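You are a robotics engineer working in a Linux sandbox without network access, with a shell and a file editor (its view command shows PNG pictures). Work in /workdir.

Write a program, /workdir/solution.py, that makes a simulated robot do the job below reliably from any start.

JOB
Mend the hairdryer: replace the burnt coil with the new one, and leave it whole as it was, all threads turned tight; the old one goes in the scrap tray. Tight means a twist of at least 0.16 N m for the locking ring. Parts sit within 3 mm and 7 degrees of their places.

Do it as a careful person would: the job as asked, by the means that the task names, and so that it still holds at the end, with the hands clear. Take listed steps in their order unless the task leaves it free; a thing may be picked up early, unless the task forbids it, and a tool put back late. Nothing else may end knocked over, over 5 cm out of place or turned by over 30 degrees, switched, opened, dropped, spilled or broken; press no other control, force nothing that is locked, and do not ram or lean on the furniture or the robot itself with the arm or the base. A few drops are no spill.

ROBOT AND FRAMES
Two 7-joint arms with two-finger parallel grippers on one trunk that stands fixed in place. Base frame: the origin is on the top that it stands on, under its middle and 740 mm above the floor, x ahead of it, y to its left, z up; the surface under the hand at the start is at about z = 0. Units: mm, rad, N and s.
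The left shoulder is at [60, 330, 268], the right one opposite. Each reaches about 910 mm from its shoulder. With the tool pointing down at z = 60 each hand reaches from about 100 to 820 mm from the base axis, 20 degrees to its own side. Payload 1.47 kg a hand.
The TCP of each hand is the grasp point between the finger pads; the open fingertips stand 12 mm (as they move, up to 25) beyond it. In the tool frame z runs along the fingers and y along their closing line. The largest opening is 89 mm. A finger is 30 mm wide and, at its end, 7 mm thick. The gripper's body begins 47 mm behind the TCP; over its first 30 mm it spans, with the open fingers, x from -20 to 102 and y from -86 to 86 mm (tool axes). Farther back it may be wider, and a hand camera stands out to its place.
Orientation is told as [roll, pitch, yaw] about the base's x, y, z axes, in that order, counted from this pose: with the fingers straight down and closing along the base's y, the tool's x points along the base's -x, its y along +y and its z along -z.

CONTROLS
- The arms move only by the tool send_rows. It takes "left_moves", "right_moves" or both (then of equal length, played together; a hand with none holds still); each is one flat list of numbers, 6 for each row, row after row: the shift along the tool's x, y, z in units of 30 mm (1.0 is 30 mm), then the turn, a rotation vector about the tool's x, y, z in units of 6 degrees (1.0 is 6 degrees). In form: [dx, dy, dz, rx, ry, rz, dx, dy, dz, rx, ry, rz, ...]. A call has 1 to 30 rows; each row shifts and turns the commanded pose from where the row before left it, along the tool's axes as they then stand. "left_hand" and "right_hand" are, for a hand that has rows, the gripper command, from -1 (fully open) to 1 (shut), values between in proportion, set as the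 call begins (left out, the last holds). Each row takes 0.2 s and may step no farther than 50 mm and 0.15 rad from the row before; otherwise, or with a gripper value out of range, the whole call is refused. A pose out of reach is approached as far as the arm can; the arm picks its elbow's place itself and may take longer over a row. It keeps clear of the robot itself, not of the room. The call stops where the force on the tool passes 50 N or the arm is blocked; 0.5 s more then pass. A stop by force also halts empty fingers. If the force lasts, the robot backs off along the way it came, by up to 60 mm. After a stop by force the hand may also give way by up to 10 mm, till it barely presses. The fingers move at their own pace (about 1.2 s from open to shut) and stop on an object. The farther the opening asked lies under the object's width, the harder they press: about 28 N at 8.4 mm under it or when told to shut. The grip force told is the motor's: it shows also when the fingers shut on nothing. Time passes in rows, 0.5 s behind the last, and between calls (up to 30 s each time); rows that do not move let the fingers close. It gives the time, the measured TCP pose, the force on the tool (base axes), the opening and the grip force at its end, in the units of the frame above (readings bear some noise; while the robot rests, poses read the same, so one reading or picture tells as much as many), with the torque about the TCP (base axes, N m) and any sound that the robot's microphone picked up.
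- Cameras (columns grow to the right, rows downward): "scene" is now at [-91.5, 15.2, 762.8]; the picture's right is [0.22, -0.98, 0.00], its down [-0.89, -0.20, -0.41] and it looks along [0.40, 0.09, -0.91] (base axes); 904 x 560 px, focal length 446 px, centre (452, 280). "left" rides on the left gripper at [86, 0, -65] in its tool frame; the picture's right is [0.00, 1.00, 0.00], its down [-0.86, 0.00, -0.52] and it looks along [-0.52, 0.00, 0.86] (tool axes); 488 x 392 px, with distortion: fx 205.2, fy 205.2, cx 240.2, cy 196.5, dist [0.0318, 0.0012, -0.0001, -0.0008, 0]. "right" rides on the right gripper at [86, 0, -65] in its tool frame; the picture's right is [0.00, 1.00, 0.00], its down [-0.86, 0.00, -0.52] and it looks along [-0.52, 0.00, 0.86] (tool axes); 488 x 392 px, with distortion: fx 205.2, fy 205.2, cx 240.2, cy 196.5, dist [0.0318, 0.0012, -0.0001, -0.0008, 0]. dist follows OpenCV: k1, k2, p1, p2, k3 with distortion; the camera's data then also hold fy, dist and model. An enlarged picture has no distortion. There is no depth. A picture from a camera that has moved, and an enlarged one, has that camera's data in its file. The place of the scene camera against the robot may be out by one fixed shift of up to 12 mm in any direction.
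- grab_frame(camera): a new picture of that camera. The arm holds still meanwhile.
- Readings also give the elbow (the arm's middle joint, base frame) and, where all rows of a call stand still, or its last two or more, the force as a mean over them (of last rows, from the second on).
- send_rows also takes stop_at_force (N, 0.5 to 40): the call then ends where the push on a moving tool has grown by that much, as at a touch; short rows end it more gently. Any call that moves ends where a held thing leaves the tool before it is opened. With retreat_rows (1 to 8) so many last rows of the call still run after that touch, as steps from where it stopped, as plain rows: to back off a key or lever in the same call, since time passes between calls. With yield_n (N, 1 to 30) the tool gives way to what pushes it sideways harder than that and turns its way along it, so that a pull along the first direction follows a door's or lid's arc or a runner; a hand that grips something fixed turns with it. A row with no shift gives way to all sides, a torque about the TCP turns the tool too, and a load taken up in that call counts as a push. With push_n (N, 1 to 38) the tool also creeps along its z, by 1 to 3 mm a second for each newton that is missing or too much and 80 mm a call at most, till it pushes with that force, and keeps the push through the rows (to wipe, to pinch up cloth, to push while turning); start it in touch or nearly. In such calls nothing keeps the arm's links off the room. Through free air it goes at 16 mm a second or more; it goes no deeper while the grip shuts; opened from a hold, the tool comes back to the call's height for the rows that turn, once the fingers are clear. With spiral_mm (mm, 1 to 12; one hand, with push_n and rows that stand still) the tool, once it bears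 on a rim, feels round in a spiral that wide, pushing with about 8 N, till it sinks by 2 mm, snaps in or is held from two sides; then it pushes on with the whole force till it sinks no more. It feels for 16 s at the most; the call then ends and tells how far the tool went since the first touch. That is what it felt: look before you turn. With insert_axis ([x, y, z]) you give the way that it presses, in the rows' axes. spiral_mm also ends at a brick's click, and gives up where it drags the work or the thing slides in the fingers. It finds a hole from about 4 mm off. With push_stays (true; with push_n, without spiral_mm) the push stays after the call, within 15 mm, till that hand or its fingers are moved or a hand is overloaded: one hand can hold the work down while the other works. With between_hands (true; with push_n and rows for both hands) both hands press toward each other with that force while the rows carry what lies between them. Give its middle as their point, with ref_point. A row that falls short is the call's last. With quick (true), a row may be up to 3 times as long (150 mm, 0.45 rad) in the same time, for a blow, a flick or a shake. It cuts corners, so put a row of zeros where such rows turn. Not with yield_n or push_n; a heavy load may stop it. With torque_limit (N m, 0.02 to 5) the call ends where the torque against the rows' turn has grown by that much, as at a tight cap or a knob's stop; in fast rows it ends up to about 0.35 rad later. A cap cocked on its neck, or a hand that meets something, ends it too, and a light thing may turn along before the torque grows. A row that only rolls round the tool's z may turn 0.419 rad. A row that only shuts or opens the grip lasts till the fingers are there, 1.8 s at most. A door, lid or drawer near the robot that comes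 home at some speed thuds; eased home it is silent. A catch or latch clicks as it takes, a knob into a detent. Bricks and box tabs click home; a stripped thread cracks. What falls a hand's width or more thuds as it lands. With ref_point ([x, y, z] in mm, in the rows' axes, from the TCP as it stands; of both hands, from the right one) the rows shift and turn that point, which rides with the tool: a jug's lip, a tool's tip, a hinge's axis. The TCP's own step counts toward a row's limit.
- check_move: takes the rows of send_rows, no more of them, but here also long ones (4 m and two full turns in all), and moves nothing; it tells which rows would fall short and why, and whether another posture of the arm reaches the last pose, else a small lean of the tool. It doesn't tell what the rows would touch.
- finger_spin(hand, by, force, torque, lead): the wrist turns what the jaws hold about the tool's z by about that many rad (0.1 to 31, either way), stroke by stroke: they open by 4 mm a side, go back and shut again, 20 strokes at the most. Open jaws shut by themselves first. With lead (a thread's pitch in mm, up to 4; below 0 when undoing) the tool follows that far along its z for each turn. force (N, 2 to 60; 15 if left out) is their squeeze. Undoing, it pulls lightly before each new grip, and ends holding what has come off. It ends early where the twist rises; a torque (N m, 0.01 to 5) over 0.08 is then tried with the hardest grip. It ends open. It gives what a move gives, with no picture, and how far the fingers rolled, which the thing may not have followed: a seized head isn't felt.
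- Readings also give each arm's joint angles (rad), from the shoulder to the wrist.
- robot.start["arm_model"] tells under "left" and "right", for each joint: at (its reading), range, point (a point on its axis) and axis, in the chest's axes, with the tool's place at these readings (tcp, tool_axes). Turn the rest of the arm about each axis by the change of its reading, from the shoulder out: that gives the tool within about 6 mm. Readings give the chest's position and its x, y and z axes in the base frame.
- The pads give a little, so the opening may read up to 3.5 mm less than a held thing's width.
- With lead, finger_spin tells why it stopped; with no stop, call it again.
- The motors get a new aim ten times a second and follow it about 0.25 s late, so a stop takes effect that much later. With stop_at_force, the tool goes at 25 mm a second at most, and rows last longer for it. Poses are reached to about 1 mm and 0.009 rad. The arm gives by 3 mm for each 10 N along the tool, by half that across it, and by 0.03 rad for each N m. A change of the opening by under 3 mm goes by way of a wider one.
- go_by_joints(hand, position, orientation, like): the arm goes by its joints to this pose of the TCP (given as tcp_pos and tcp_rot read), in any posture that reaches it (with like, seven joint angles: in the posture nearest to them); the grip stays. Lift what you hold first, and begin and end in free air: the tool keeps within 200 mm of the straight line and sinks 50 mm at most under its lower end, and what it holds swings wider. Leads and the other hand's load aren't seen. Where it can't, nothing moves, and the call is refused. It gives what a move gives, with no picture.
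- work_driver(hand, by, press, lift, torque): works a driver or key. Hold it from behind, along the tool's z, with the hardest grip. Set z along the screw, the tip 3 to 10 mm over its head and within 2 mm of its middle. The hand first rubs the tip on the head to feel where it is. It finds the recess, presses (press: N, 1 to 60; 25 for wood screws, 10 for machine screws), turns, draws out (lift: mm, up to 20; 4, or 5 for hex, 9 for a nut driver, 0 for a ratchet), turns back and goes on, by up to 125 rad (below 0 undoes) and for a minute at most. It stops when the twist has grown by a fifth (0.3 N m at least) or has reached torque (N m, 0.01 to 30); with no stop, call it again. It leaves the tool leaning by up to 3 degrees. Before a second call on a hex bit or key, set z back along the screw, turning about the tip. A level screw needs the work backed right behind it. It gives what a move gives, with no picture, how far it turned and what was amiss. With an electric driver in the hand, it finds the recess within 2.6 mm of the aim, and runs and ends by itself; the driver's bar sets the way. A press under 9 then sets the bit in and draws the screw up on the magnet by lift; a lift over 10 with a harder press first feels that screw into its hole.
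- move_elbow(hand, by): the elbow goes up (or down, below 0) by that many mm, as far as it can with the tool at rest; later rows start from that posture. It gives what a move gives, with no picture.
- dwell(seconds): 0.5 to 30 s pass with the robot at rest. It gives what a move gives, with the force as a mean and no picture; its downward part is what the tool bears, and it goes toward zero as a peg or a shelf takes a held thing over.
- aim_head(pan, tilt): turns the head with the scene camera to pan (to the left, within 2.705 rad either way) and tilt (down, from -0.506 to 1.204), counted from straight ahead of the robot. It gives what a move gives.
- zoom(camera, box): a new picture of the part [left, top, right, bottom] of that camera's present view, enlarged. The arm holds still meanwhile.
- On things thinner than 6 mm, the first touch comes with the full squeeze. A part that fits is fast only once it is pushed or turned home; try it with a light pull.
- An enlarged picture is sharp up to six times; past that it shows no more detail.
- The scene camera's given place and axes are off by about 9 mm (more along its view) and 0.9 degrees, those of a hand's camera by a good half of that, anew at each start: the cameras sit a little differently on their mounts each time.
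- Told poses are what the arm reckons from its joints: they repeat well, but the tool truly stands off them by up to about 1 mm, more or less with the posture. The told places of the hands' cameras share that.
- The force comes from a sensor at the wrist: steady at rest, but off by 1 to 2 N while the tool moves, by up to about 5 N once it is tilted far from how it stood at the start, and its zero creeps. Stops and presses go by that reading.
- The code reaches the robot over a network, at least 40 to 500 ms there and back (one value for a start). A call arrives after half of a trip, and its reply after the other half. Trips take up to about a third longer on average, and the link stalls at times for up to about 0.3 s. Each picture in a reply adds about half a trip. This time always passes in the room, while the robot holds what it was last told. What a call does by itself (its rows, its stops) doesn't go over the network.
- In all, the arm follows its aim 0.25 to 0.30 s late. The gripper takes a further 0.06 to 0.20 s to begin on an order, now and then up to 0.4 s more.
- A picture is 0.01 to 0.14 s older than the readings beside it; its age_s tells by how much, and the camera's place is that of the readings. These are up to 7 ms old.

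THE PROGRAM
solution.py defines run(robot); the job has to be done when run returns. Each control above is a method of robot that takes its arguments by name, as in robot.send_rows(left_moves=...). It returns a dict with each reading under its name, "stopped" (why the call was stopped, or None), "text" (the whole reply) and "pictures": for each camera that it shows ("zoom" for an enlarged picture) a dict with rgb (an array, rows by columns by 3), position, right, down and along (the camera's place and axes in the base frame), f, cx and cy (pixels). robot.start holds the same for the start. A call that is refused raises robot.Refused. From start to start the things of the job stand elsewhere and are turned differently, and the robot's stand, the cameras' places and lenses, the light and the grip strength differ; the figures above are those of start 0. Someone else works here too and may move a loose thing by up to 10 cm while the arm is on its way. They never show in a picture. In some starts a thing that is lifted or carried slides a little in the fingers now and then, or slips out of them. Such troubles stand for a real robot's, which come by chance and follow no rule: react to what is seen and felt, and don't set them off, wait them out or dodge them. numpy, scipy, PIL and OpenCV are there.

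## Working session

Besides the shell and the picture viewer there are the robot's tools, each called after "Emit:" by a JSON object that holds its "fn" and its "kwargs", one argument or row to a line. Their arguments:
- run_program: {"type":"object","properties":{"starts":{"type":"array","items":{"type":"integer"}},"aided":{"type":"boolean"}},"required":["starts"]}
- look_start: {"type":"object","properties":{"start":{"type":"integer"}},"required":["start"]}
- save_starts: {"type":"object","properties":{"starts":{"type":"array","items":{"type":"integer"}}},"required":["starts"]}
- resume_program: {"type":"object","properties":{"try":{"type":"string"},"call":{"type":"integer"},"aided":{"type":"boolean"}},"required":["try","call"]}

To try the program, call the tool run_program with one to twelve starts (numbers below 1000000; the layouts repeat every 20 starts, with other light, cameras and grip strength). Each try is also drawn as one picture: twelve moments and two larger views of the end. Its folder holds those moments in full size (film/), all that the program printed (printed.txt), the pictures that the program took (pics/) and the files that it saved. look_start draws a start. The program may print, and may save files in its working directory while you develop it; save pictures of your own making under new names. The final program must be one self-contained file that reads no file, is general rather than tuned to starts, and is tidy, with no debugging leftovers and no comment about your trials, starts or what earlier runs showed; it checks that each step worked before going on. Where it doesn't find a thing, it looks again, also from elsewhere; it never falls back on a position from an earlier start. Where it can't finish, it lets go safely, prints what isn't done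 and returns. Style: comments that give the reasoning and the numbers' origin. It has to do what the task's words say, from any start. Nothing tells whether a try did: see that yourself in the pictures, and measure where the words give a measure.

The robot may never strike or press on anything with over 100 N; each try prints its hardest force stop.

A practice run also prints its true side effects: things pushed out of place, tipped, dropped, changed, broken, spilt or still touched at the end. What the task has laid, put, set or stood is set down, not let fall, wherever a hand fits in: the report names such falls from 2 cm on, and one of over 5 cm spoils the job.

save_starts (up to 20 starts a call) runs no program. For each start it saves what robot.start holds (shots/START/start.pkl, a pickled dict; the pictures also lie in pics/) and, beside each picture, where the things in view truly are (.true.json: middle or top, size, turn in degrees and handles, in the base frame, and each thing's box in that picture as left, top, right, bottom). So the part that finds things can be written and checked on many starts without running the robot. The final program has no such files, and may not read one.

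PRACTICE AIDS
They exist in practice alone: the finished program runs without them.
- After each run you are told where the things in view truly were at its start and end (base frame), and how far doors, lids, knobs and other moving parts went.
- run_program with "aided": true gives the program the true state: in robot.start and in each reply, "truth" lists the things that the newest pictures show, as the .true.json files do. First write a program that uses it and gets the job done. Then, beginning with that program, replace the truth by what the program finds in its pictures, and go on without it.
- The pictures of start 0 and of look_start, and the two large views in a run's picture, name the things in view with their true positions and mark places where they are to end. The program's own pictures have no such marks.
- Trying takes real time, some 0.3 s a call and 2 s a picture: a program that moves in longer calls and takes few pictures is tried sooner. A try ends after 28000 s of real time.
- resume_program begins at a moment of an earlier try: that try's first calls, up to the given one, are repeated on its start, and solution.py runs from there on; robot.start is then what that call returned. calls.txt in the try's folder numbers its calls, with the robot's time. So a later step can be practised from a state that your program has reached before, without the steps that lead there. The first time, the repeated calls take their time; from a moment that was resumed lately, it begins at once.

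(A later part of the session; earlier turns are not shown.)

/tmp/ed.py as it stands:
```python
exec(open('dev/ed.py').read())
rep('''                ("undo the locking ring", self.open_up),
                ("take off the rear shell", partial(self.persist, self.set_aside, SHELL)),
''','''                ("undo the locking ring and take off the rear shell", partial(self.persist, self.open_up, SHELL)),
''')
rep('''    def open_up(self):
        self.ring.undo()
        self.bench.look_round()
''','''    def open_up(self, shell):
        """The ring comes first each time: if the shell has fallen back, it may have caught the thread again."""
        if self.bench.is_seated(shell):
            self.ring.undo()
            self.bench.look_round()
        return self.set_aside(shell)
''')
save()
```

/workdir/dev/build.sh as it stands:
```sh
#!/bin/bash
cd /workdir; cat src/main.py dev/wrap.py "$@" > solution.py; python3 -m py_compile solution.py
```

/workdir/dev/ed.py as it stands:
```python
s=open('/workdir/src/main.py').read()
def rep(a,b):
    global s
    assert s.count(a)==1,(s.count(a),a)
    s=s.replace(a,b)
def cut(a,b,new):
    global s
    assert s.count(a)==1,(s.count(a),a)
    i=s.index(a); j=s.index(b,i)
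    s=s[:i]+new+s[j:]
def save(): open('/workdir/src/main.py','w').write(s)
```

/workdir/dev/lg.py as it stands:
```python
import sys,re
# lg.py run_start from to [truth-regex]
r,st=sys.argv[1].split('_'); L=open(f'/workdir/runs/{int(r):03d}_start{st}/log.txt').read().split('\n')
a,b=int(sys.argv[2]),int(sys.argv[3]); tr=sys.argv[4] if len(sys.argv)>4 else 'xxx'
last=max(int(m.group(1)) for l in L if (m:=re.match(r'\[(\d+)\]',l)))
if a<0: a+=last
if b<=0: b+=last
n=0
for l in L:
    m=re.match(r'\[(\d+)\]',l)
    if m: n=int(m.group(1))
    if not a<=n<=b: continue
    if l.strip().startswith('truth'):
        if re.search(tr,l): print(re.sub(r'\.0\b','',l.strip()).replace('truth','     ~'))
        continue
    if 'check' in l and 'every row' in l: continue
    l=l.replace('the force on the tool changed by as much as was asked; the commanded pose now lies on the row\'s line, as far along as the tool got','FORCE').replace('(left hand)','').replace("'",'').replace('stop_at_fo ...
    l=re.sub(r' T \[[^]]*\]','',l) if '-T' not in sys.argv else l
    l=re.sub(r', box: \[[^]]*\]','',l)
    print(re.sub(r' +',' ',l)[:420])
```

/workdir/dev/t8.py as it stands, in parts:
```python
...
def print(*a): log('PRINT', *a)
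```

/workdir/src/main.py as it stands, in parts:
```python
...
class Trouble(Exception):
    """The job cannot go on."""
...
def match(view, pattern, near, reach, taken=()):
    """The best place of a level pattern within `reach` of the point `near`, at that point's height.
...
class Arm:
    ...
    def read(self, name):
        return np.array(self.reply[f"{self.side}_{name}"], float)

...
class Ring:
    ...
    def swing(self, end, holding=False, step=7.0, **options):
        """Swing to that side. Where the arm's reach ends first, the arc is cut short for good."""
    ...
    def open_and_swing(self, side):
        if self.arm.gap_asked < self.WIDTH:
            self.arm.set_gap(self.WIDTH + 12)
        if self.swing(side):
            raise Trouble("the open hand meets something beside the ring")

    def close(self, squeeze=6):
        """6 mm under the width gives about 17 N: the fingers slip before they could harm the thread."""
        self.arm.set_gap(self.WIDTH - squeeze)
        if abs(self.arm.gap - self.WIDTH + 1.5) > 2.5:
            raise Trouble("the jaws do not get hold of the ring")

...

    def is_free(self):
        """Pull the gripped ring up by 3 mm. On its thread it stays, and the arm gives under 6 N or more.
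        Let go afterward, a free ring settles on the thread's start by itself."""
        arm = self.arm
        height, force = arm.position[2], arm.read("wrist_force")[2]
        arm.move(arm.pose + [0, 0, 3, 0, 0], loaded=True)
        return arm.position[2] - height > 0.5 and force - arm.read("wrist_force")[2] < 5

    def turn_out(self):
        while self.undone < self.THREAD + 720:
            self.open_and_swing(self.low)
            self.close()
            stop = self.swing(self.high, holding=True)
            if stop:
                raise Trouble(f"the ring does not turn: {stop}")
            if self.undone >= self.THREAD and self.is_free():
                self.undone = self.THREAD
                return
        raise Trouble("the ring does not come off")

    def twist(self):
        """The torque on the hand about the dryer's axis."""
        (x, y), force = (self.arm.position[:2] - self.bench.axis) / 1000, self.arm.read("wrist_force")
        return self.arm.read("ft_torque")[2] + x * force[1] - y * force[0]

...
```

View /workdir/runs/067_start104/film.png

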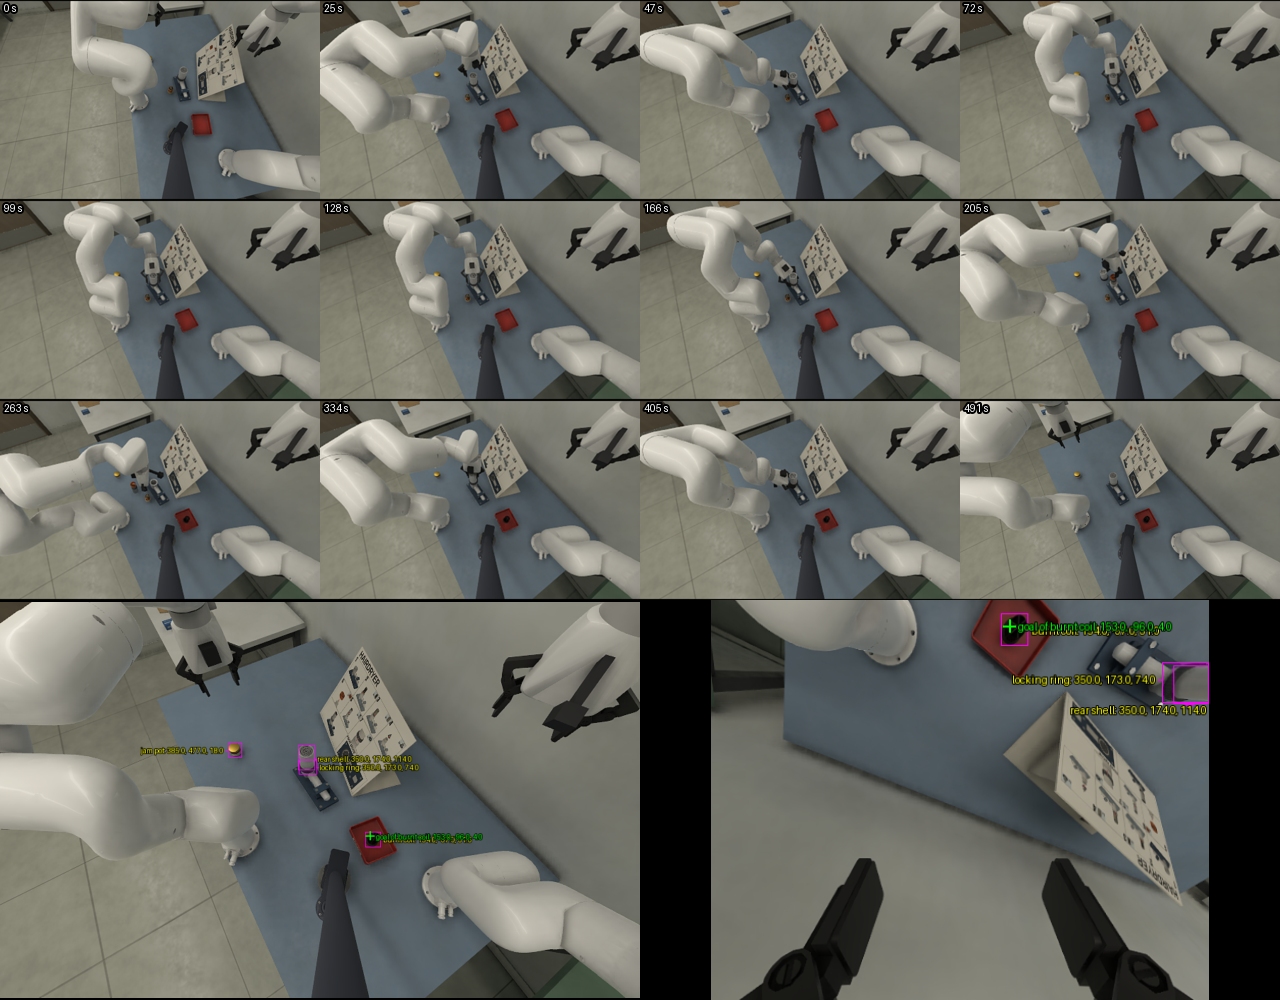

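```bash
cd /workdir && awk '{d=$2-p; p=$2; printf "%s:%s(%.1f) ", $1, substr($4,1,2), d; if (NR%12==0) print ""}' runs/067_start104/calls.txt; echo; grep -l "passed its limit" runs/0[2-6]*/log.txt | while read f; do echo $f; grep "passed its limit" $f | sed -E 's/ T \[[^]]*\]//' | cut -c1-170; done | tail -40
```

```text
1:se(0.8) 2:se(2.2) 3:se(0.8) 4:se(4.6) 5:ch(0.0) 6:se(0.8) 7:ai(1.3) 8:gr(0.1) 9:zo(0.1) 10:ch(0.5) 11:se(5.9) 12:zo(0.1) 
13:ch(0.2) 14:se(1.6) 15:zo(0.1) 16:ch(0.2) 17:se(5.6) 18:zo(0.1) 19:ch(0.2) 20:se(3.0) 21:ai(1.1) 22:gr(0.1) 23:zo(0.1) 24:zo(0.1) 
25:se(1.1) 26:ch(0.1) 27:ch(0.0) 28:se(3.4) 29:se(2.1) 30:se(1.2) 31:se(2.2) 32:se(2.0) 33:se(1.7) 34:se(3.3) 35:se(1.2) 36:se(3.2) 
37:se(1.7) 38:se(3.2) 39:se(1.2) 40:se(3.2) 41:se(1.9) 42:se(3.2) 43:se(1.2) 44:se(3.1) 45:se(1.8) 46:se(3.2) 47:se(1.6) 48:se(3.2) 
49:se(1.7) 50:se(3.2) 51:se(1.6) 52:se(3.2) 53:se(1.9) 54:se(3.2) 55:se(1.2) 56:se(3.1) 57:se(1.8) 58:se(3.2) 59:se(1.1) 60:se(3.2) 
61:se(1.7) 62:se(3.3) 63:se(1.6) 64:se(3.2) 65:se(1.7) 66:se(3.3) 67:se(1.7) 68:se(3.1) 69:se(2.0) 70:se(3.2) 71:se(1.0) 72:se(3.2) 
73:se(1.7) 74:se(3.2) 75:se(1.2) 76:se(3.2) 77:se(1.7) 78:se(3.2) 79:se(0.8) 80:se(1.6) 81:se(3.2) 82:se(1.9) 83:se(3.2) 84:se(1.3) 
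85:se(1.1) 86:se(2.0) 87:se(1.8) 88:se(2.0) 89:ch(0.1) 90:se(3.0) 91:ai(1.0) 92:gr(0.1) 93:zo(0.1) 94:zo(0.2) 95:ch(0.1) 96:se(4.0) 
97:zo(0.1) 98:se(0.8) 99:ch(0.1) 100:se(0.8) 101:ch(0.1) 102:zo(0.0) 103:se(0.8) 104:se(2.8) 105:se(1.4) 106:se(5.0) 107:ch(0.1) 108:se(3.4) 
109:ch(0.1) 110:se(3.8) 111:se(1.2) 112:se(1.4) 113:zo(0.0) 114:ch(0.1) 115:se(2.0) 116:zo(0.1) 117:se(1.0) 118:ch(0.1) 119:se(0.8) 120:ch(0.1) 
121:zo(0.0) 122:se(0.9) 123:se(3.9) 124:se(1.4) 125:se(3.6) 126:ch(0.1) 127:se(3.6) 128:ch(0.1) 129:se(2.7) 130:se(1.4) 131:se(2.0) 132:zo(0.0) 
133:ch(0.1) 134:se(4.4) 135:gr(0.1) 136:ch(0.1) 137:se(3.8) 138:zo(0.0) 139:se(1.3) 140:ch(0.1) 141:se(0.8) 142:ch(0.0) 143:zo(0.1) 144:se(1.1) 
145:se(2.1) 146:se(1.4) 147:se(2.8) 148:ch(0.1) 149:se(6.6) 150:se(1.2) 151:ch(0.1) 152:se(2.7) 153:se(1.4) 154:se(1.2) 155:zo(0.0) 156:ch(0.1) 
157:se(2.8) 158:gr(0.1) 159:ch(0.1) 160:se(0.8) 161:zo(0.0) 162:ch(0.4) 163:se(3.0) 164:zo(0.1) 165:se(1.1) 166:ch(0.1) 167:se(2.6) 168:ch(0.1) 
169:zo(0.1) 170:se(0.8) 171:se(2.2) 172:se(1.4) 173:se(1.6) 174:ch(0.1) 175:se(3.4) 176:ch(0.0) 177:se(4.7) 178:se(1.4) 179:se(1.2) 180:zo(0.0) 
181:ch(0.2) 182:se(2.4) 183:zo(0.0) 184:se(1.1) 185:ch(0.1) 186:se(2.0) 187:ch(0.0) 188:zo(0.1) 189:se(0.8) 190:se(4.0) 191:se(1.4) 192:se(1.6) 
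193:ch(0.1) 194:se(3.4) 195:ch(0.0) 196:se(6.1) 197:gr(0.1) 198:se(1.2) 199:se(1.8) 200:zo(0.0) 201:ch(0.2) 202:se(1.8) 203:zo(0.0) 204:se(1.1) 
205:ch(0.2) 206:se(1.7) 207:ch(0.1) 208:zo(0.1) 209:se(0.8) 210:se(2.8) 211:se(1.4) 212:se(2.2) 213:ch(0.1) 214:se(3.8) 215:ch(0.0) 216:se(6.6) 
217:se(2.5) 218:se(1.2) 219:se(1.4) 220:zo(0.1) 221:ch(0.1) 222:se(3.0) 223:ai(1.0) 224:gr(0.1) 225:zo(0.1) 226:se(1.4) 227:ch(0.1) 228:ch(0.1) 
229:se(3.3) 230:se(2.0) 231:se(1.2) 232:se(2.2) 233:se(2.0) 234:se(1.9) 235:se(3.2) 236:se(1.4) 237:se(3.2) 238:se(1.7) 239:se(3.2) 240:se(2.0) 
241:se(3.2) 242:se(1.7) 243:se(3.2) 244:se(2.1) 245:se(3.1) 246:se(1.8) 247:se(3.1) 248:se(2.1) 249:se(3.2) 250:se(1.9) 251:se(3.2) 252:se(1.6) 
253:se(3.2) 254:se(1.7) 255:se(3.2) 256:se(1.8) 257:se(3.2) 258:se(1.7) 259:se(3.2) 260:se(1.6) 261:se(3.2) 262:se(1.7) 263:se(3.2) 264:se(2.1) 
265:se(3.2) 266:se(1.7) 267:se(3.2) 268:se(2.0) 269:se(3.2) 270:se(1.9) 271:se(3.2) 272:se(2.0) 273:se(3.2) 274:se(1.7) 275:se(3.2) 276:se(2.0) 
277:se(3.2) 278:se(1.8) 279:se(7.8) 280:se(1.2) 281:se(2.4) 282:se(1.7) 283:se(0.8) 284:se(0.8) 285:se(1.2) 286:se(0.9) 287:se(1.8) 288:se(2.0) 
289:zo(0.1) 290:ch(0.1) 291:se(3.0) 
runs/027_start0/log.txt
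[80] undo/turn_out/is_free n=1  t=177.4 [313.4 286.   89.7] [ -0.7 -51.7 -70.6] F [-0.1, -0.3, -0.3] gap 60.5 13.5 STOP stopped in row 1 (left hand): the force on the too
runs/045_start11/log.txt
[1721] approach/go/send_rows n=24  t=3412.4 [349.4 243.5 108.6] [  -0.1    0.2 -121.8] F [-0.1, -0.6, 1.5] gap 64.8 0.1 STOP stopped in row 2 (left hand): the force on th
<run_path>.Trouble: the arm stopped on its way: stopped in row 2 (left hand): the force on the tool passed its limit at 50 N (the readings are from after the stop); the c
runs/045_start2/log.txt
[457] approach/go/send_rows n=16  t=891.5 [419.5 244.3 109.7] [ 0.   0.  91.9] F [-0.3, -0.3, 0.3] gap 64.8 0.1 STOP stopped in row 2 (left hand): the force on the tool p
<run_path>.Trouble: the arm stopped on its way: stopped in row 2 (left hand): the force on the tool passed its limit at 50 N (the readings are from after the stop); the c
runs/058_start206/log.txt
[281] approach/go/send_rows n=5  t=454.7 [375.5 323.9 121.1] [  1.7   2.3 166.5] F [-1.6, -0.2, 5.0] gap 29.9 0.2 STOP stopped in row 5 (left hand): the force on the tool
runs/058_start214/log.txt
[341] hover/go/send_rows n=18  t=561.0 [590.  -62.2 232.2] [  0.    0.2 143.7] F [0.5, 0.3, 0.1] gap 30.4 0.0 STOP stopped in row 17 (left hand): the force on the tool pa
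<run_path>.Trouble: the arm stopped on its way: stopped in row 17 (left hand): the force on the tool passed its limit at 50 N (the readings are from after the stop); the 
runs/062_start226/log.txt
[300] approach/go/send_rows n=18  t=465.5 [417.5 244.2 184. ] [   0.4   -0.8 -175.5] F [0.3, -1.1, 0.5] gap 39.1 0.0 STOP stopped in row 3 (left hand): the force on the t
runs/063_start229/log.txt
[86] turn_out/is_free/send_rows n=1 {'stop_at_force': 15} t=174.3 [348.  179.5  90.2] [ -0.4 -52.1 -68.3] F [-0.4, -0.4, -0.5] gap 60.4 15.5 STOP stopped in row 1 (left h
```

```bash
cd /workdir && cat > solution.py <<'EOF'
def run(robot):
    s = robot.start
    print(s.get("stopped"), "|", s["text"][:900].replace("\n", " ; "))
EOF
```

```text
(no output)
```

Emit:
{"fn": "resume_program", "kwargs": {
  "try": "067_start104",
  "call": 84
}}

```text
start 104: the program ran to its end; ended at 163 s after 0 calls; force stops 1, the hardest at 50 N; side effects: hk ring is still touched; picture: runs/068_start104/film.png
truly, at the start (base frame, mm): coil middle [247.0, 193.0, 27.0], turned 3.0 degrees; rear shell middle [350.0, 173.0, 114.0], turned -135.0 degrees; locking ring middle [350.0, 173.0, 74.0], turned -135.0 degrees; scrap top [153.0, -96.0, 4.0], turned -144.0 degrees; leaflet middle [529.0, 16.0, 133.0], turned -150.0 degrees; jam pot middle [385.0, 477.0, 18.0], turned -149.0 degrees
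truly, at the end (base frame, mm): coil middle [247.0, 193.0, 27.0], turned 3.0 degrees; rear shell middle [349.0, 174.0, 114.0], turned -138.0 degrees; locking ring middle [350.0, 173.0, 84.0], turned -46.0 degrees; scrap top [153.0, -96.0, 4.0], turned -144.0 degrees; leaflet middle [529.0, 16.0, 133.0], turned -150.0 degrees; jam pot middle [385.0, 477.0, 18.0], turned -149.0 degrees; scrap tray middle [153.0, -96.0, 15.0], turned -144.0 degrees
stopped in row 1 (left hand): the force on the tool passed its limit at 50 N (the readings are from after the stop); the commanded pose is now the measured one | clock: 163.2 ; left_tcp_pos: [347.8, 180.6, 90.4] ; left_tcp_rot: [0.005, -0.914, -1.218] ; left_wrist_force: [0.5, 0.2, 0.3] ; left_ft_torque: [0.07, 0.1, -0.02] ; left_finger_gap: 61.6 ; left_grasp_force: 17.9 ; left_joint angles: [-0.101, -0.272, 0.192, 2.953, 1.641, 0.845, 0.588] ; left_elbow: [31.9, 316.8, 564.0] ; right_tcp_pos: [270.2, -250.2, 480.0] ; right_tcp_rot: [-0.004, 0.0, -0.349] ; right_wrist_force: [-0.5, 0.3, -0.1] ; right_ft_torque: [-0.08, -0.08, 0.02] ; right_finger_gap: 88.8 ; right_grasp_force: 0.1 ; right_joint angles: [0.368, -0.672, 0.0, 1.869, -0.003, 1.946, -2.426] ; right_elbow: [-71.9, -380.8, 530.2] ; left joints allow a turn about the tool's z of: [3.665, -2.443] ; chest position: [-0.0, -0.1, 268.1] ; chest axes: [[1.0, 0.0, 0.0], [0.0, 1.0, 0.0], [0.0, 0.0, 1.0]] ; head pan, tilt: [0.222, 1.145] ; stops so far: 1, the hardest at 50 N ; stopped in row 1 (left hand): the force on the tool passed it
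```

Emit:
{"fn": "resume_program", "kwargs": {
  "try": "067_start104",
  "call": 79
}}

```text
start 104: the program ran to its end; ended at 152 s after 0 calls; force stops 0; side effects: hk ring is still touched; picture: runs/069_start104/film.png
truly, at the start (base frame, mm): coil middle [247.0, 193.0, 27.0], turned 3.0 degrees; rear shell middle [350.0, 173.0, 114.0], turned -135.0 degrees; locking ring middle [350.0, 173.0, 74.0], turned -135.0 degrees; scrap top [153.0, -96.0, 4.0], turned -144.0 degrees; leaflet middle [529.0, 16.0, 133.0], turned -150.0 degrees; jam pot middle [385.0, 477.0, 18.0], turned -149.0 degrees
truly, at the end (base frame, mm): coil middle [247.0, 193.0, 27.0], turned 3.0 degrees; rear shell middle [350.0, 173.0, 114.0], turned -135.0 degrees; locking ring middle [350.0, 173.0, 83.0], turned -137.0 degrees; scrap top [153.0, -96.0, 4.0], turned -144.0 degrees; leaflet middle [529.0, 16.0, 133.0], turned -150.0 degrees; jam pot middle [385.0, 477.0, 18.0], turned -149.0 degrees; scrap tray middle [153.0, -96.0, 15.0], turned -144.0 degrees
None | clock: 152.0 ; left_tcp_pos: [348.2, 179.8, 88.8] ; left_tcp_rot: [0.009, -0.907, -1.228] ; left_wrist_force: [6.6, -2.6, -6.7] ; left_ft_torque: [0.05, -0.22, 0.0] ; left_finger_gap: 61.6 ; left_grasp_force: 17.8 ; left_joint angles: [-0.115, -0.264, 0.211, 2.948, 1.639, 0.843, 0.585] ; left_elbow: [34.9, 315.8, 564.0] ; right_tcp_pos: [270.2, -250.2, 480.0] ; right_tcp_rot: [-0.004, 0.0, -0.349] ; right_wrist_force: [-0.6, 0.4, 0.0] ; right_ft_torque: [-0.06, -0.1, 0.01] ; right_finger_gap: 88.8 ; right_grasp_force: 0.1 ; right_joint angles: [0.367, -0.672, 0.0, 1.869, -0.003, 1.946, -2.426] ; right_elbow: [-71.9, -380.8, 530.2] ; left joints allow a turn about the tool's z of: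 [3.665, -2.443] ; chest position: [-0.0, -0.1, 268.1] ; chest axes: [[1.0, 0.0, -0.0001], [0.0, 1.0, 0.0], [0.0001, 0.0, 1.0]] ; head pan, tilt: [0.222, 1.145]
```

```bash
cd /workdir && cp src/main.py solution.py && cat > dev/e18.py <<'EOF'
import re,glob,numpy as np
on,free=[],[]
for f in sorted(glob.glob('/workdir/runs/0[3-6]*/log.txt')):
    L=[l for l in open(f) if re.match(r'\[\d+\]',l) and ' F [' in l]
    g=lambda l: re.search(r't=[\d.]+ \[([^]]*)\] \[([^]]*)\]',l)
    yaw=lambda l: float(g(l).group(2).split()[2]); z=lambda l: float(g(l).group(1).split()[2])
    grip=lambda l: float(re.search(r'gap ([\d.]+) ([\d.]+)',l).group(2))
    out=0
    for a,b in zip(L,L[1:]):
        if 'swing' in b and 'open_and_swing' not in b and 'turn_out' in b and grip(b)>5: out+=(yaw(b)-yaw(a)+180)%360-180
        if 'is_free' in b and 'stop_at_force' not in b:
            (on if z(b)-z(a)<0.4 else free).append((round(out),f.split('/')[3],grip(b)))
        if 'leave' in b: break
print('on thread',len(on),sorted(on)[-12:])
print('free',len(free),np.percentile([x[0] for x in free],[0,10,30,50,70,100]))
print([x[0] for x in sorted(free) if 1084<x[0]<1160])
EOF
python3 dev/e18.py
```

```text
on thread 40 [(1081, '048_start69', 10.2), (1081, '053_start83', 15.0), (1081, '058_start206', 16.1), (1081, '062_start223', 12.8), (1081, '063_start221', 13.5), (1081, '064_start1051', 16.2), (1082, '045_start2', 16.3), (1082, '053_start82', 21.5), (1082, '065_start248', 16.5), (1082, '066_start252', 16.5), (1083, '032_start2', 15.8), (1084, '062_start232', 11.6)]
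free 156 [1078.  1080.  1081.  1093.5 1170.  1440. ]
[1103, 1103, 1105, 1105, 1106, 1106, 1107, 1107, 1107, 1107, 1108, 1119, 1120, 1120, 1120, 1121, 1121, 1121, 1121, 1121, 1121, 1122, 1122, 1125, 1127]
```

```bash
cd /workdir && cat > /tmp/p.py <<'EOF'
exec(open('dev/ed.py').read())
cut('    def is_free(self):','    def twist(self):','''    def turn_out(self):
        """Undo it by the thread's length, and 25 degrees more for the give of the pads; past the thread's
        end it only idles. Should it still hold when the shell is lifted, it gets half a turn more."""
        goal = max(self.THREAD + 25, self.undone + 180)
        while self.undone < goal - 1:
            self.open_and_swing(self.low)
            self.close()
            stop = self.swing(min(self.high, self.side + goal - self.undone), holding=True)
            if stop:
                raise Trouble(f"the ring does not turn: {stop}")
        self.undone = self.THREAD

''')
save()
EOF
python3 /tmp/p.py && cat > dev/t16.py <<'EOF'


# ---- test: the first undoing falls short, so the shell is still held when it is lifted
_Ring = Ring
class Ring(_Ring):
    def __init__(self, bench):
        super().__init__(bench); self.undone = 120
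EOF
bash dev/build.sh dev/t16.py
```

```text
(no output)
```

Emit:
{"fn": "run_program", "kwargs": {
  "starts": [262,263,265,270],
  "aided": true
}}

```text
start 262: the program ran to its end; ended at 532 s after 331 calls; force stops 0; side effects: none; picture: runs/070_start262/film.png
truly, at the start (base frame, mm): coil middle [221.0, 133.0, 27.0], turned -88.0 degrees; rear shell middle [421.0, 244.0, 114.0], turned -135.0 degrees; locking ring middle [421.0, 244.0, 74.0], turned -135.0 degrees; scrap top [305.0, 16.0, 4.0], turned 150.0 degrees; jam pot middle [456.0, 548.0, 18.0], turned -149.0 degrees; leaflet middle [511.0, -63.0, 133.0], turned -132.0 degrees; scrap tray middle [305.0, 16.0, 15.0], turned 150.0 degrees
truly, at the end (base frame, mm): heat shield middle [421.0, 244.0, 77.0], turned -135.0 degrees; fan motor middle [421.0, 244.0, 123.0], turned -135.0 degrees; fan wheel middle [421.0, 244.0, 138.0], turned -135.0 degrees; rear shell middle [421.0, 244.0, 114.0], turned -135.0 degrees; locking ring middle [421.0, 244.0, 74.0], turned -52.0 degrees; burnt coil middle [306.0, 15.0, 31.0], turned 165.0 degrees; scrap top [305.0, 16.0, 4.0], turned 150.0 degrees; jam pot middle [456.0, 548.0, 18.0], turned -149.0 degrees
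Once more: the rear shell caught on its way up.
The locking ring took a twist of 0.50 N m.
The hairdryer is mended, and the burnt coil is in the scrap tray.

start 263: the program ran to its end; ended at 599 s after 330 calls; force stops 0; side effects: none; picture: runs/070_start263/film.png
truly, at the start (base frame, mm): coil middle [278.0, 34.0, 27.0], turned 180.0 degrees; rear shell middle [385.0, 209.0, 114.0], turned -135.0 degrees; locking ring middle [385.0, 209.0, 74.0], turned -135.0 degrees; scrap top [166.0, -110.0, 4.0], turned -135.0 degrees; leaflet middle [588.0, -21.0, 133.0], turned -148.0 degrees; jam pot middle [421.0, 513.0, 18.0], turned -148.0 degrees; scrap tray middle [166.0, -110.0, 15.0], turned -135.0 degrees
truly, at the end (base frame, mm): heat shield middle [385.0, 209.0, 77.0], turned -132.0 degrees; fan motor middle [385.0, 209.0, 123.0], turned -136.0 degrees; fan wheel middle [385.0, 209.0, 138.0], turned -136.0 degrees; rear shell middle [385.0, 209.0, 114.0], turned -134.0 degrees; locking ring middle [385.0, 209.0, 74.0], turned -51.0 degrees; burnt coil middle [166.0, -111.0, 31.0], turned -135.0 degrees; scrap top [166.0, -110.0, 4.0], turned -135.0 degrees; jam pot middle [421.0, 513.0, 18.0], turned -148.0 degrees
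Once more: the rear shell caught on its way up.
The locking ring took a twist of 0.54 N m.
The hairdryer is mended, and the burnt coil is in the scrap tray.

start 265: the program ran to its end; ended at 581 s after 346 calls; force stops 0; side effects: none; picture: runs/070_start265/film.png
truly, at the start (base frame, mm): coil middle [169.0, 255.0, 27.0], turned 132.0 degrees; rear shell middle [350.0, 173.0, 114.0], turned -135.0 degrees; locking ring middle [350.0, 173.0, 74.0], turned -135.0 degrees; scrap top [131.0, -145.0, 4.0], turned -135.0 degrees; leaflet middle [581.0, 79.0, 133.0], turned -142.0 degrees; jam pot middle [385.0, 477.0, 18.0], turned -148.0 degrees
truly, at the end (base frame, mm): heat shield middle [350.0, 174.0, 77.0], turned -135.0 degrees; fan motor middle [350.0, 174.0, 123.0], turned -135.0 degrees; fan wheel middle [350.0, 174.0, 138.0], turned -135.0 degrees; rear shell middle [350.0, 173.0, 114.0], turned -134.0 degrees; locking ring middle [350.0, 173.0, 74.0], turned -45.0 degrees; burnt coil middle [132.0, -147.0, 31.0], turned -135.0 degrees; scrap top [131.0, -145.0, 4.0], turned -135.0 degrees; jam pot middle [385.0, 477.0, 18.0], turned -148.0 degrees
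Once more: the rear shell caught on its way up.
The locking ring took a twist of 0.41 N m.
The hairdryer is mended, and the burnt coil is in the scrap tray.

start 270: the program ran to its end; ended at 608 s after 403 calls; force stops 0; side effects: none; picture: runs/070_start270/film.png
truly, at the start (base frame, mm): coil middle [183.0, 216.0, 27.0], turned 111.0 degrees; rear shell middle [279.0, 173.0, 114.0], turned -135.0 degrees; locking ring middle [279.0, 173.0, 74.0], turned -135.0 degrees; scrap top [60.0, -145.0, 4.0], turned -135.0 degrees; leaflet middle [507.0, 84.0, 133.0], turned -124.0 degrees; jam pot middle [315.0, 477.0, 18.0], turned -149.0 degrees
truly, at the end (base frame, mm): heat shield middle [280.0, 173.0, 77.0], turned -135.0 degrees; fan motor middle [279.0, 173.0, 123.0], turned -135.0 degrees; fan wheel middle [280.0, 173.0, 138.0], turned -135.0 degrees; rear shell middle [279.0, 173.0, 114.0], turned -135.0 degrees; locking ring middle [279.0, 173.0, 74.0], turned -44.0 degrees; burnt coil middle [60.0, -146.0, 31.0], turned -136.0 degrees; scrap top [60.0, -145.0, 4.0], turned -135.0 degrees; jam pot middle [315.0, 477.0, 18.0], turned -149.0 degrees; leaflet middle [507.0, 84.0, 133.0], turned -124.0 degrees
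Once more: the rear shell caught on its way up.
The locking ring took a twist of 0.95 N m.
The hairdryer is mended, and the burnt coil is in the scrap tray.
```

```bash
cd /workdir && for s in 262 270; do grep "set_aside/take \|take/lower_and_open" runs/070_start$s/log.txt | sed -E 's/ T \[[^]]*\]//' | cut -c1-200 | head -9; echo; done; grep -il "crack" runs/*/log.txt | head; grep -oh "sound[^|]*" runs/06*/log.txt | sort | uniq -c | sort -rn | head; python3 dev/lg.py 070_270 -16 -3 -T -T | cut -c1-260
```

```text
[93] open_up/set_aside/take n=1  t=164.7 [420.1 243.8 190.8] [  0.3  -0.1 166.4] F [0.1, 0.1, 0.0] gap 73.5 0.1  
[94] open_up/set_aside/take n=11 {'stop_at_force': 5} t=167.5 [420.6 243.9 139.5] [  0.3  -0.1 166.4] F [0.1, 0.2, 0.1] gap 73.5 0.0  
[96] open_up/set_aside/take n=22 {'stop_at_force': 12} t=170.6 [419.7 243.6 148.8] [ -0.1   0.1 166.4] F [0.1, 0.2, -0.9] gap 50.0 27.9 STOP stopped in row 4 (left hand): the force on the tool changed
[97] set_aside/take/lower_and_open n=30 {'stop_at_force': 4} t=172.3 [420.6 243.5 140.3] [ -0.1   0.1 166.4] F [-0.1, 0.1, 0.2] gap 50.0 27.5 STOP stopped in row 6 (left hand): the force on the tool c
[98] take/lower_and_open/set_gap n=1 {'left_hand': -0.66} t=173.8 [420.6 243.6 140.3] [ -0.1   0.1 166.4] F [0.0, 0.3, -0.2] gap 73.9 0.1  
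[99] set_aside/take/lower_and_open n=5  t=175.4 [419.8 243.6 210.1] [ -0.1   0.2 166.4] F [0.2, 0.2, -0.2] gap 73.9 0.2  
[135] open_up/set_aside/take n=1  t=221.4 [420.7 243.6 190.9] [ -0.4  -0.1 166.5] F [0.2, 0.2, -0.1] gap 74.3 0.0  
[136] open_up/set_aside/take n=11 {'stop_at_force': 5} t=224.2 [420.2 243.6 140.1] [  0.1   0.1 166.5] F [0.1, 0.1, -0.2] gap 74.3 0.0  
[138] open_up/set_aside/take n=22 {'stop_at_force': 12} t=230.7 [420.3 243.1 247.9] [  0.1   0.1 166.5] F [0.1, 0.0, -1.2] gap 50.0 28.2  

[115] open_up/set_aside/take n=1  t=186.1 [279.6 173.4 191.6] [ -0.1   0.1 144.4] F [-0.3, -0.4, -0.3] gap 74.1 0.1  
[116] open_up/set_aside/take n=11 {'stop_at_force': 5} t=188.9 [279.3 172.9 139.8] [ -0.1   0.  144.4] F [-0.1, -0.1, -0.1] gap 74.1 0.0  
[118] open_up/set_aside/take n=22 {'stop_at_force': 12} t=192.0 [279.  173.3 148. ] [ -0.1   0.1 144.4] F [0.1, -0.3, -0.9] gap 49.3 25.6 STOP stopped in row 4 (left hand): the force on the tool chang
[119] set_aside/take/lower_and_open n=30 {'stop_at_force': 4} t=193.6 [279.4 173.1 139.7] [ -0.1   0.  144.4] F [-0.4, -0.1, 0.4] gap 49.3 25.2 STOP stopped in row 5 (left hand): the force on the tool
[120] take/lower_and_open/set_gap n=1 {'left_hand': -0.65} t=195.0 [279.4 173.1 139.7] [ -0.1   0.  144.4] F [-0.2, -0.2, 0.0] gap 73.2 0.1  
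[121] set_aside/take/lower_and_open n=5  t=196.6 [279.7 173.4 209.8] [  0.3  -0.1 144.4] F [-0.1, -0.1, 0.0] gap 73.2 0.0  
[163] open_up/set_aside/take n=1  t=247.6 [279.2 172.8 191.2] [ -0.2   0.1 144.3] F [0.0, 0.2, 0.1] gap 74.1 0.1  
[164] open_up/set_aside/take n=11 {'stop_at_force': 5} t=250.3 [279.4 173.3 139.6] [  0.2  -0.3 144.3] F [0.0, 0.0, -0.3] gap 74.1 0.1  
[166] open_up/set_aside/take n=22 {'stop_at_force': 12} t=256.8 [279.9 173.4 248.2] [  0.2  -0.2 144.3] F [0.1, 0.2, -0.8] gap 49.3 25.6  

[387] do_up/turn_in/swing n=22 {torque_limit: 0.3} t=583.4 [285.7 176.7 81.1] [ 0.2 -52.1 -155.4] F [-1.8, 2.7, 1.7] T [-0.02, -0.1, 0.0] gap 61.1 17.1 
[388] turn_in/open_and_swing/set_gap n=1 {g: -0.66} t=584.6 [286.8 175.7 81.2] [ 0.1 -52.1 -154.9] F [0.4, -0.1, 0.3] T [0.04, 0.0, -0.03] gap 73.5 0.1 
[389] turn_in/open_and_swing/swing n=10 t=587.2 [280.2 180.3 81.1] [ 0. -52.2 -89.8] F [0.4, -0.3, 0.2] T [0.05, 0.04, -0.06] gap 73.5 0.0 
[390] turn_in/close/set_gap n=1 {g: -0.26} t=588.9 [279.2 180. 80.9] [ -0.3 -52.2 -89.8] F [-2.3, -0.4, 1.5] T [0.01, 0.05, -0.06] gap 61.1 21.8 
[391] do_up/turn_in/swing n=22 {torque_limit: 0.3} t=592.7 [283.4 178.4 80.3] [ -0.2 -52.1 -131.6] F [-0.3, 0.0, 0.0] T [0.02, 0.05, -0.11] gap 61.1 21.5 STOP stopped in row 15 : the torque grew by the amount asked; the commanded pose is now the measured one 
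[392] twist_home/open_and_swing/set_gap n=1 {g: -0.66} t=593.7 [283.6 178.3 80.4] [ -0.2 -52.1 -131.3] F [0.3, 0.0, 0.3] T [0.04, -0.01, -0.04] gap 73.5 0.0 
[393] twist_home/open_and_swing/swing n=4 t=595.1 [281.8 180.1 80.7] [ -0.3 -51.9 -106.9] F [0.3, 0.3, 0.4] T [0.0, 0.02, -0.04] gap 73.5 0.0 
[394] twist_home/close/set_gap n=1 {g: -0.24} t=597.0 [281.3 180.4 80.7] [ -0.3 -51.9 -107. ] F [0.5, -0.2, 0.5] T [0.04, 0.06, -0.11] gap 61.1 26.4 
[395] turn_in/twist_home/swing n=1 t=597.8 [281.3 180.4 80.7] [ -0.3 -51.9 -107.2] F [1.8, -2.5, 0.3] T [0.02, 0.28, 0.2] gap 61.1 26.6 
[396] turn_in/twist_home/swing n=1 t=598.6 [281.4 180.2 80.6] [ -0.5 -52. -107.4] F [-1.5, -1.6, 1.7] T [0.07, 0.05, 0.9] gap 61.1 26.9 
[397] leave/open_and_swing/set_gap n=1 {g: -0.66} t=599.8 [281.6 180.3 80.5] [ 0.1 -52.2 -109.5] F [0.5, -0.4, 0.2] T [0.06, 0.04, -0.08] gap 74.4 0.1 
[398] leave/open_and_swing/swing n=2 t=600.8 [283. 179.5 80.3] [ 0.4 -52.1 -123. ] F [0.5, 0.2, 0.3] T [0.0, 0.02, -0.05] gap 74.4 0.1 
[399] close_up/do_up/leave n=6 t=602.6 [337.5 265.8 161.1] [ -0.3 -51.8 -122. ] F [0.6, 0.1, 0.6] T [0.05, 0.0, -0.06] gap 74.4 0.1 
[400] close_up/do_up/leave n=7 t=604.6 [278.6 173.6 218.9] [ 0.3 0.1 -122.3] F [-0.1, -0.4, 0.4] T [0.06, -0.02, -0.01] gap 74.4 0.0 
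```

```bash
cd /workdir && cp src/main.py dev/main_v70.py && bash dev/build.sh
```

```text
(no output)
```

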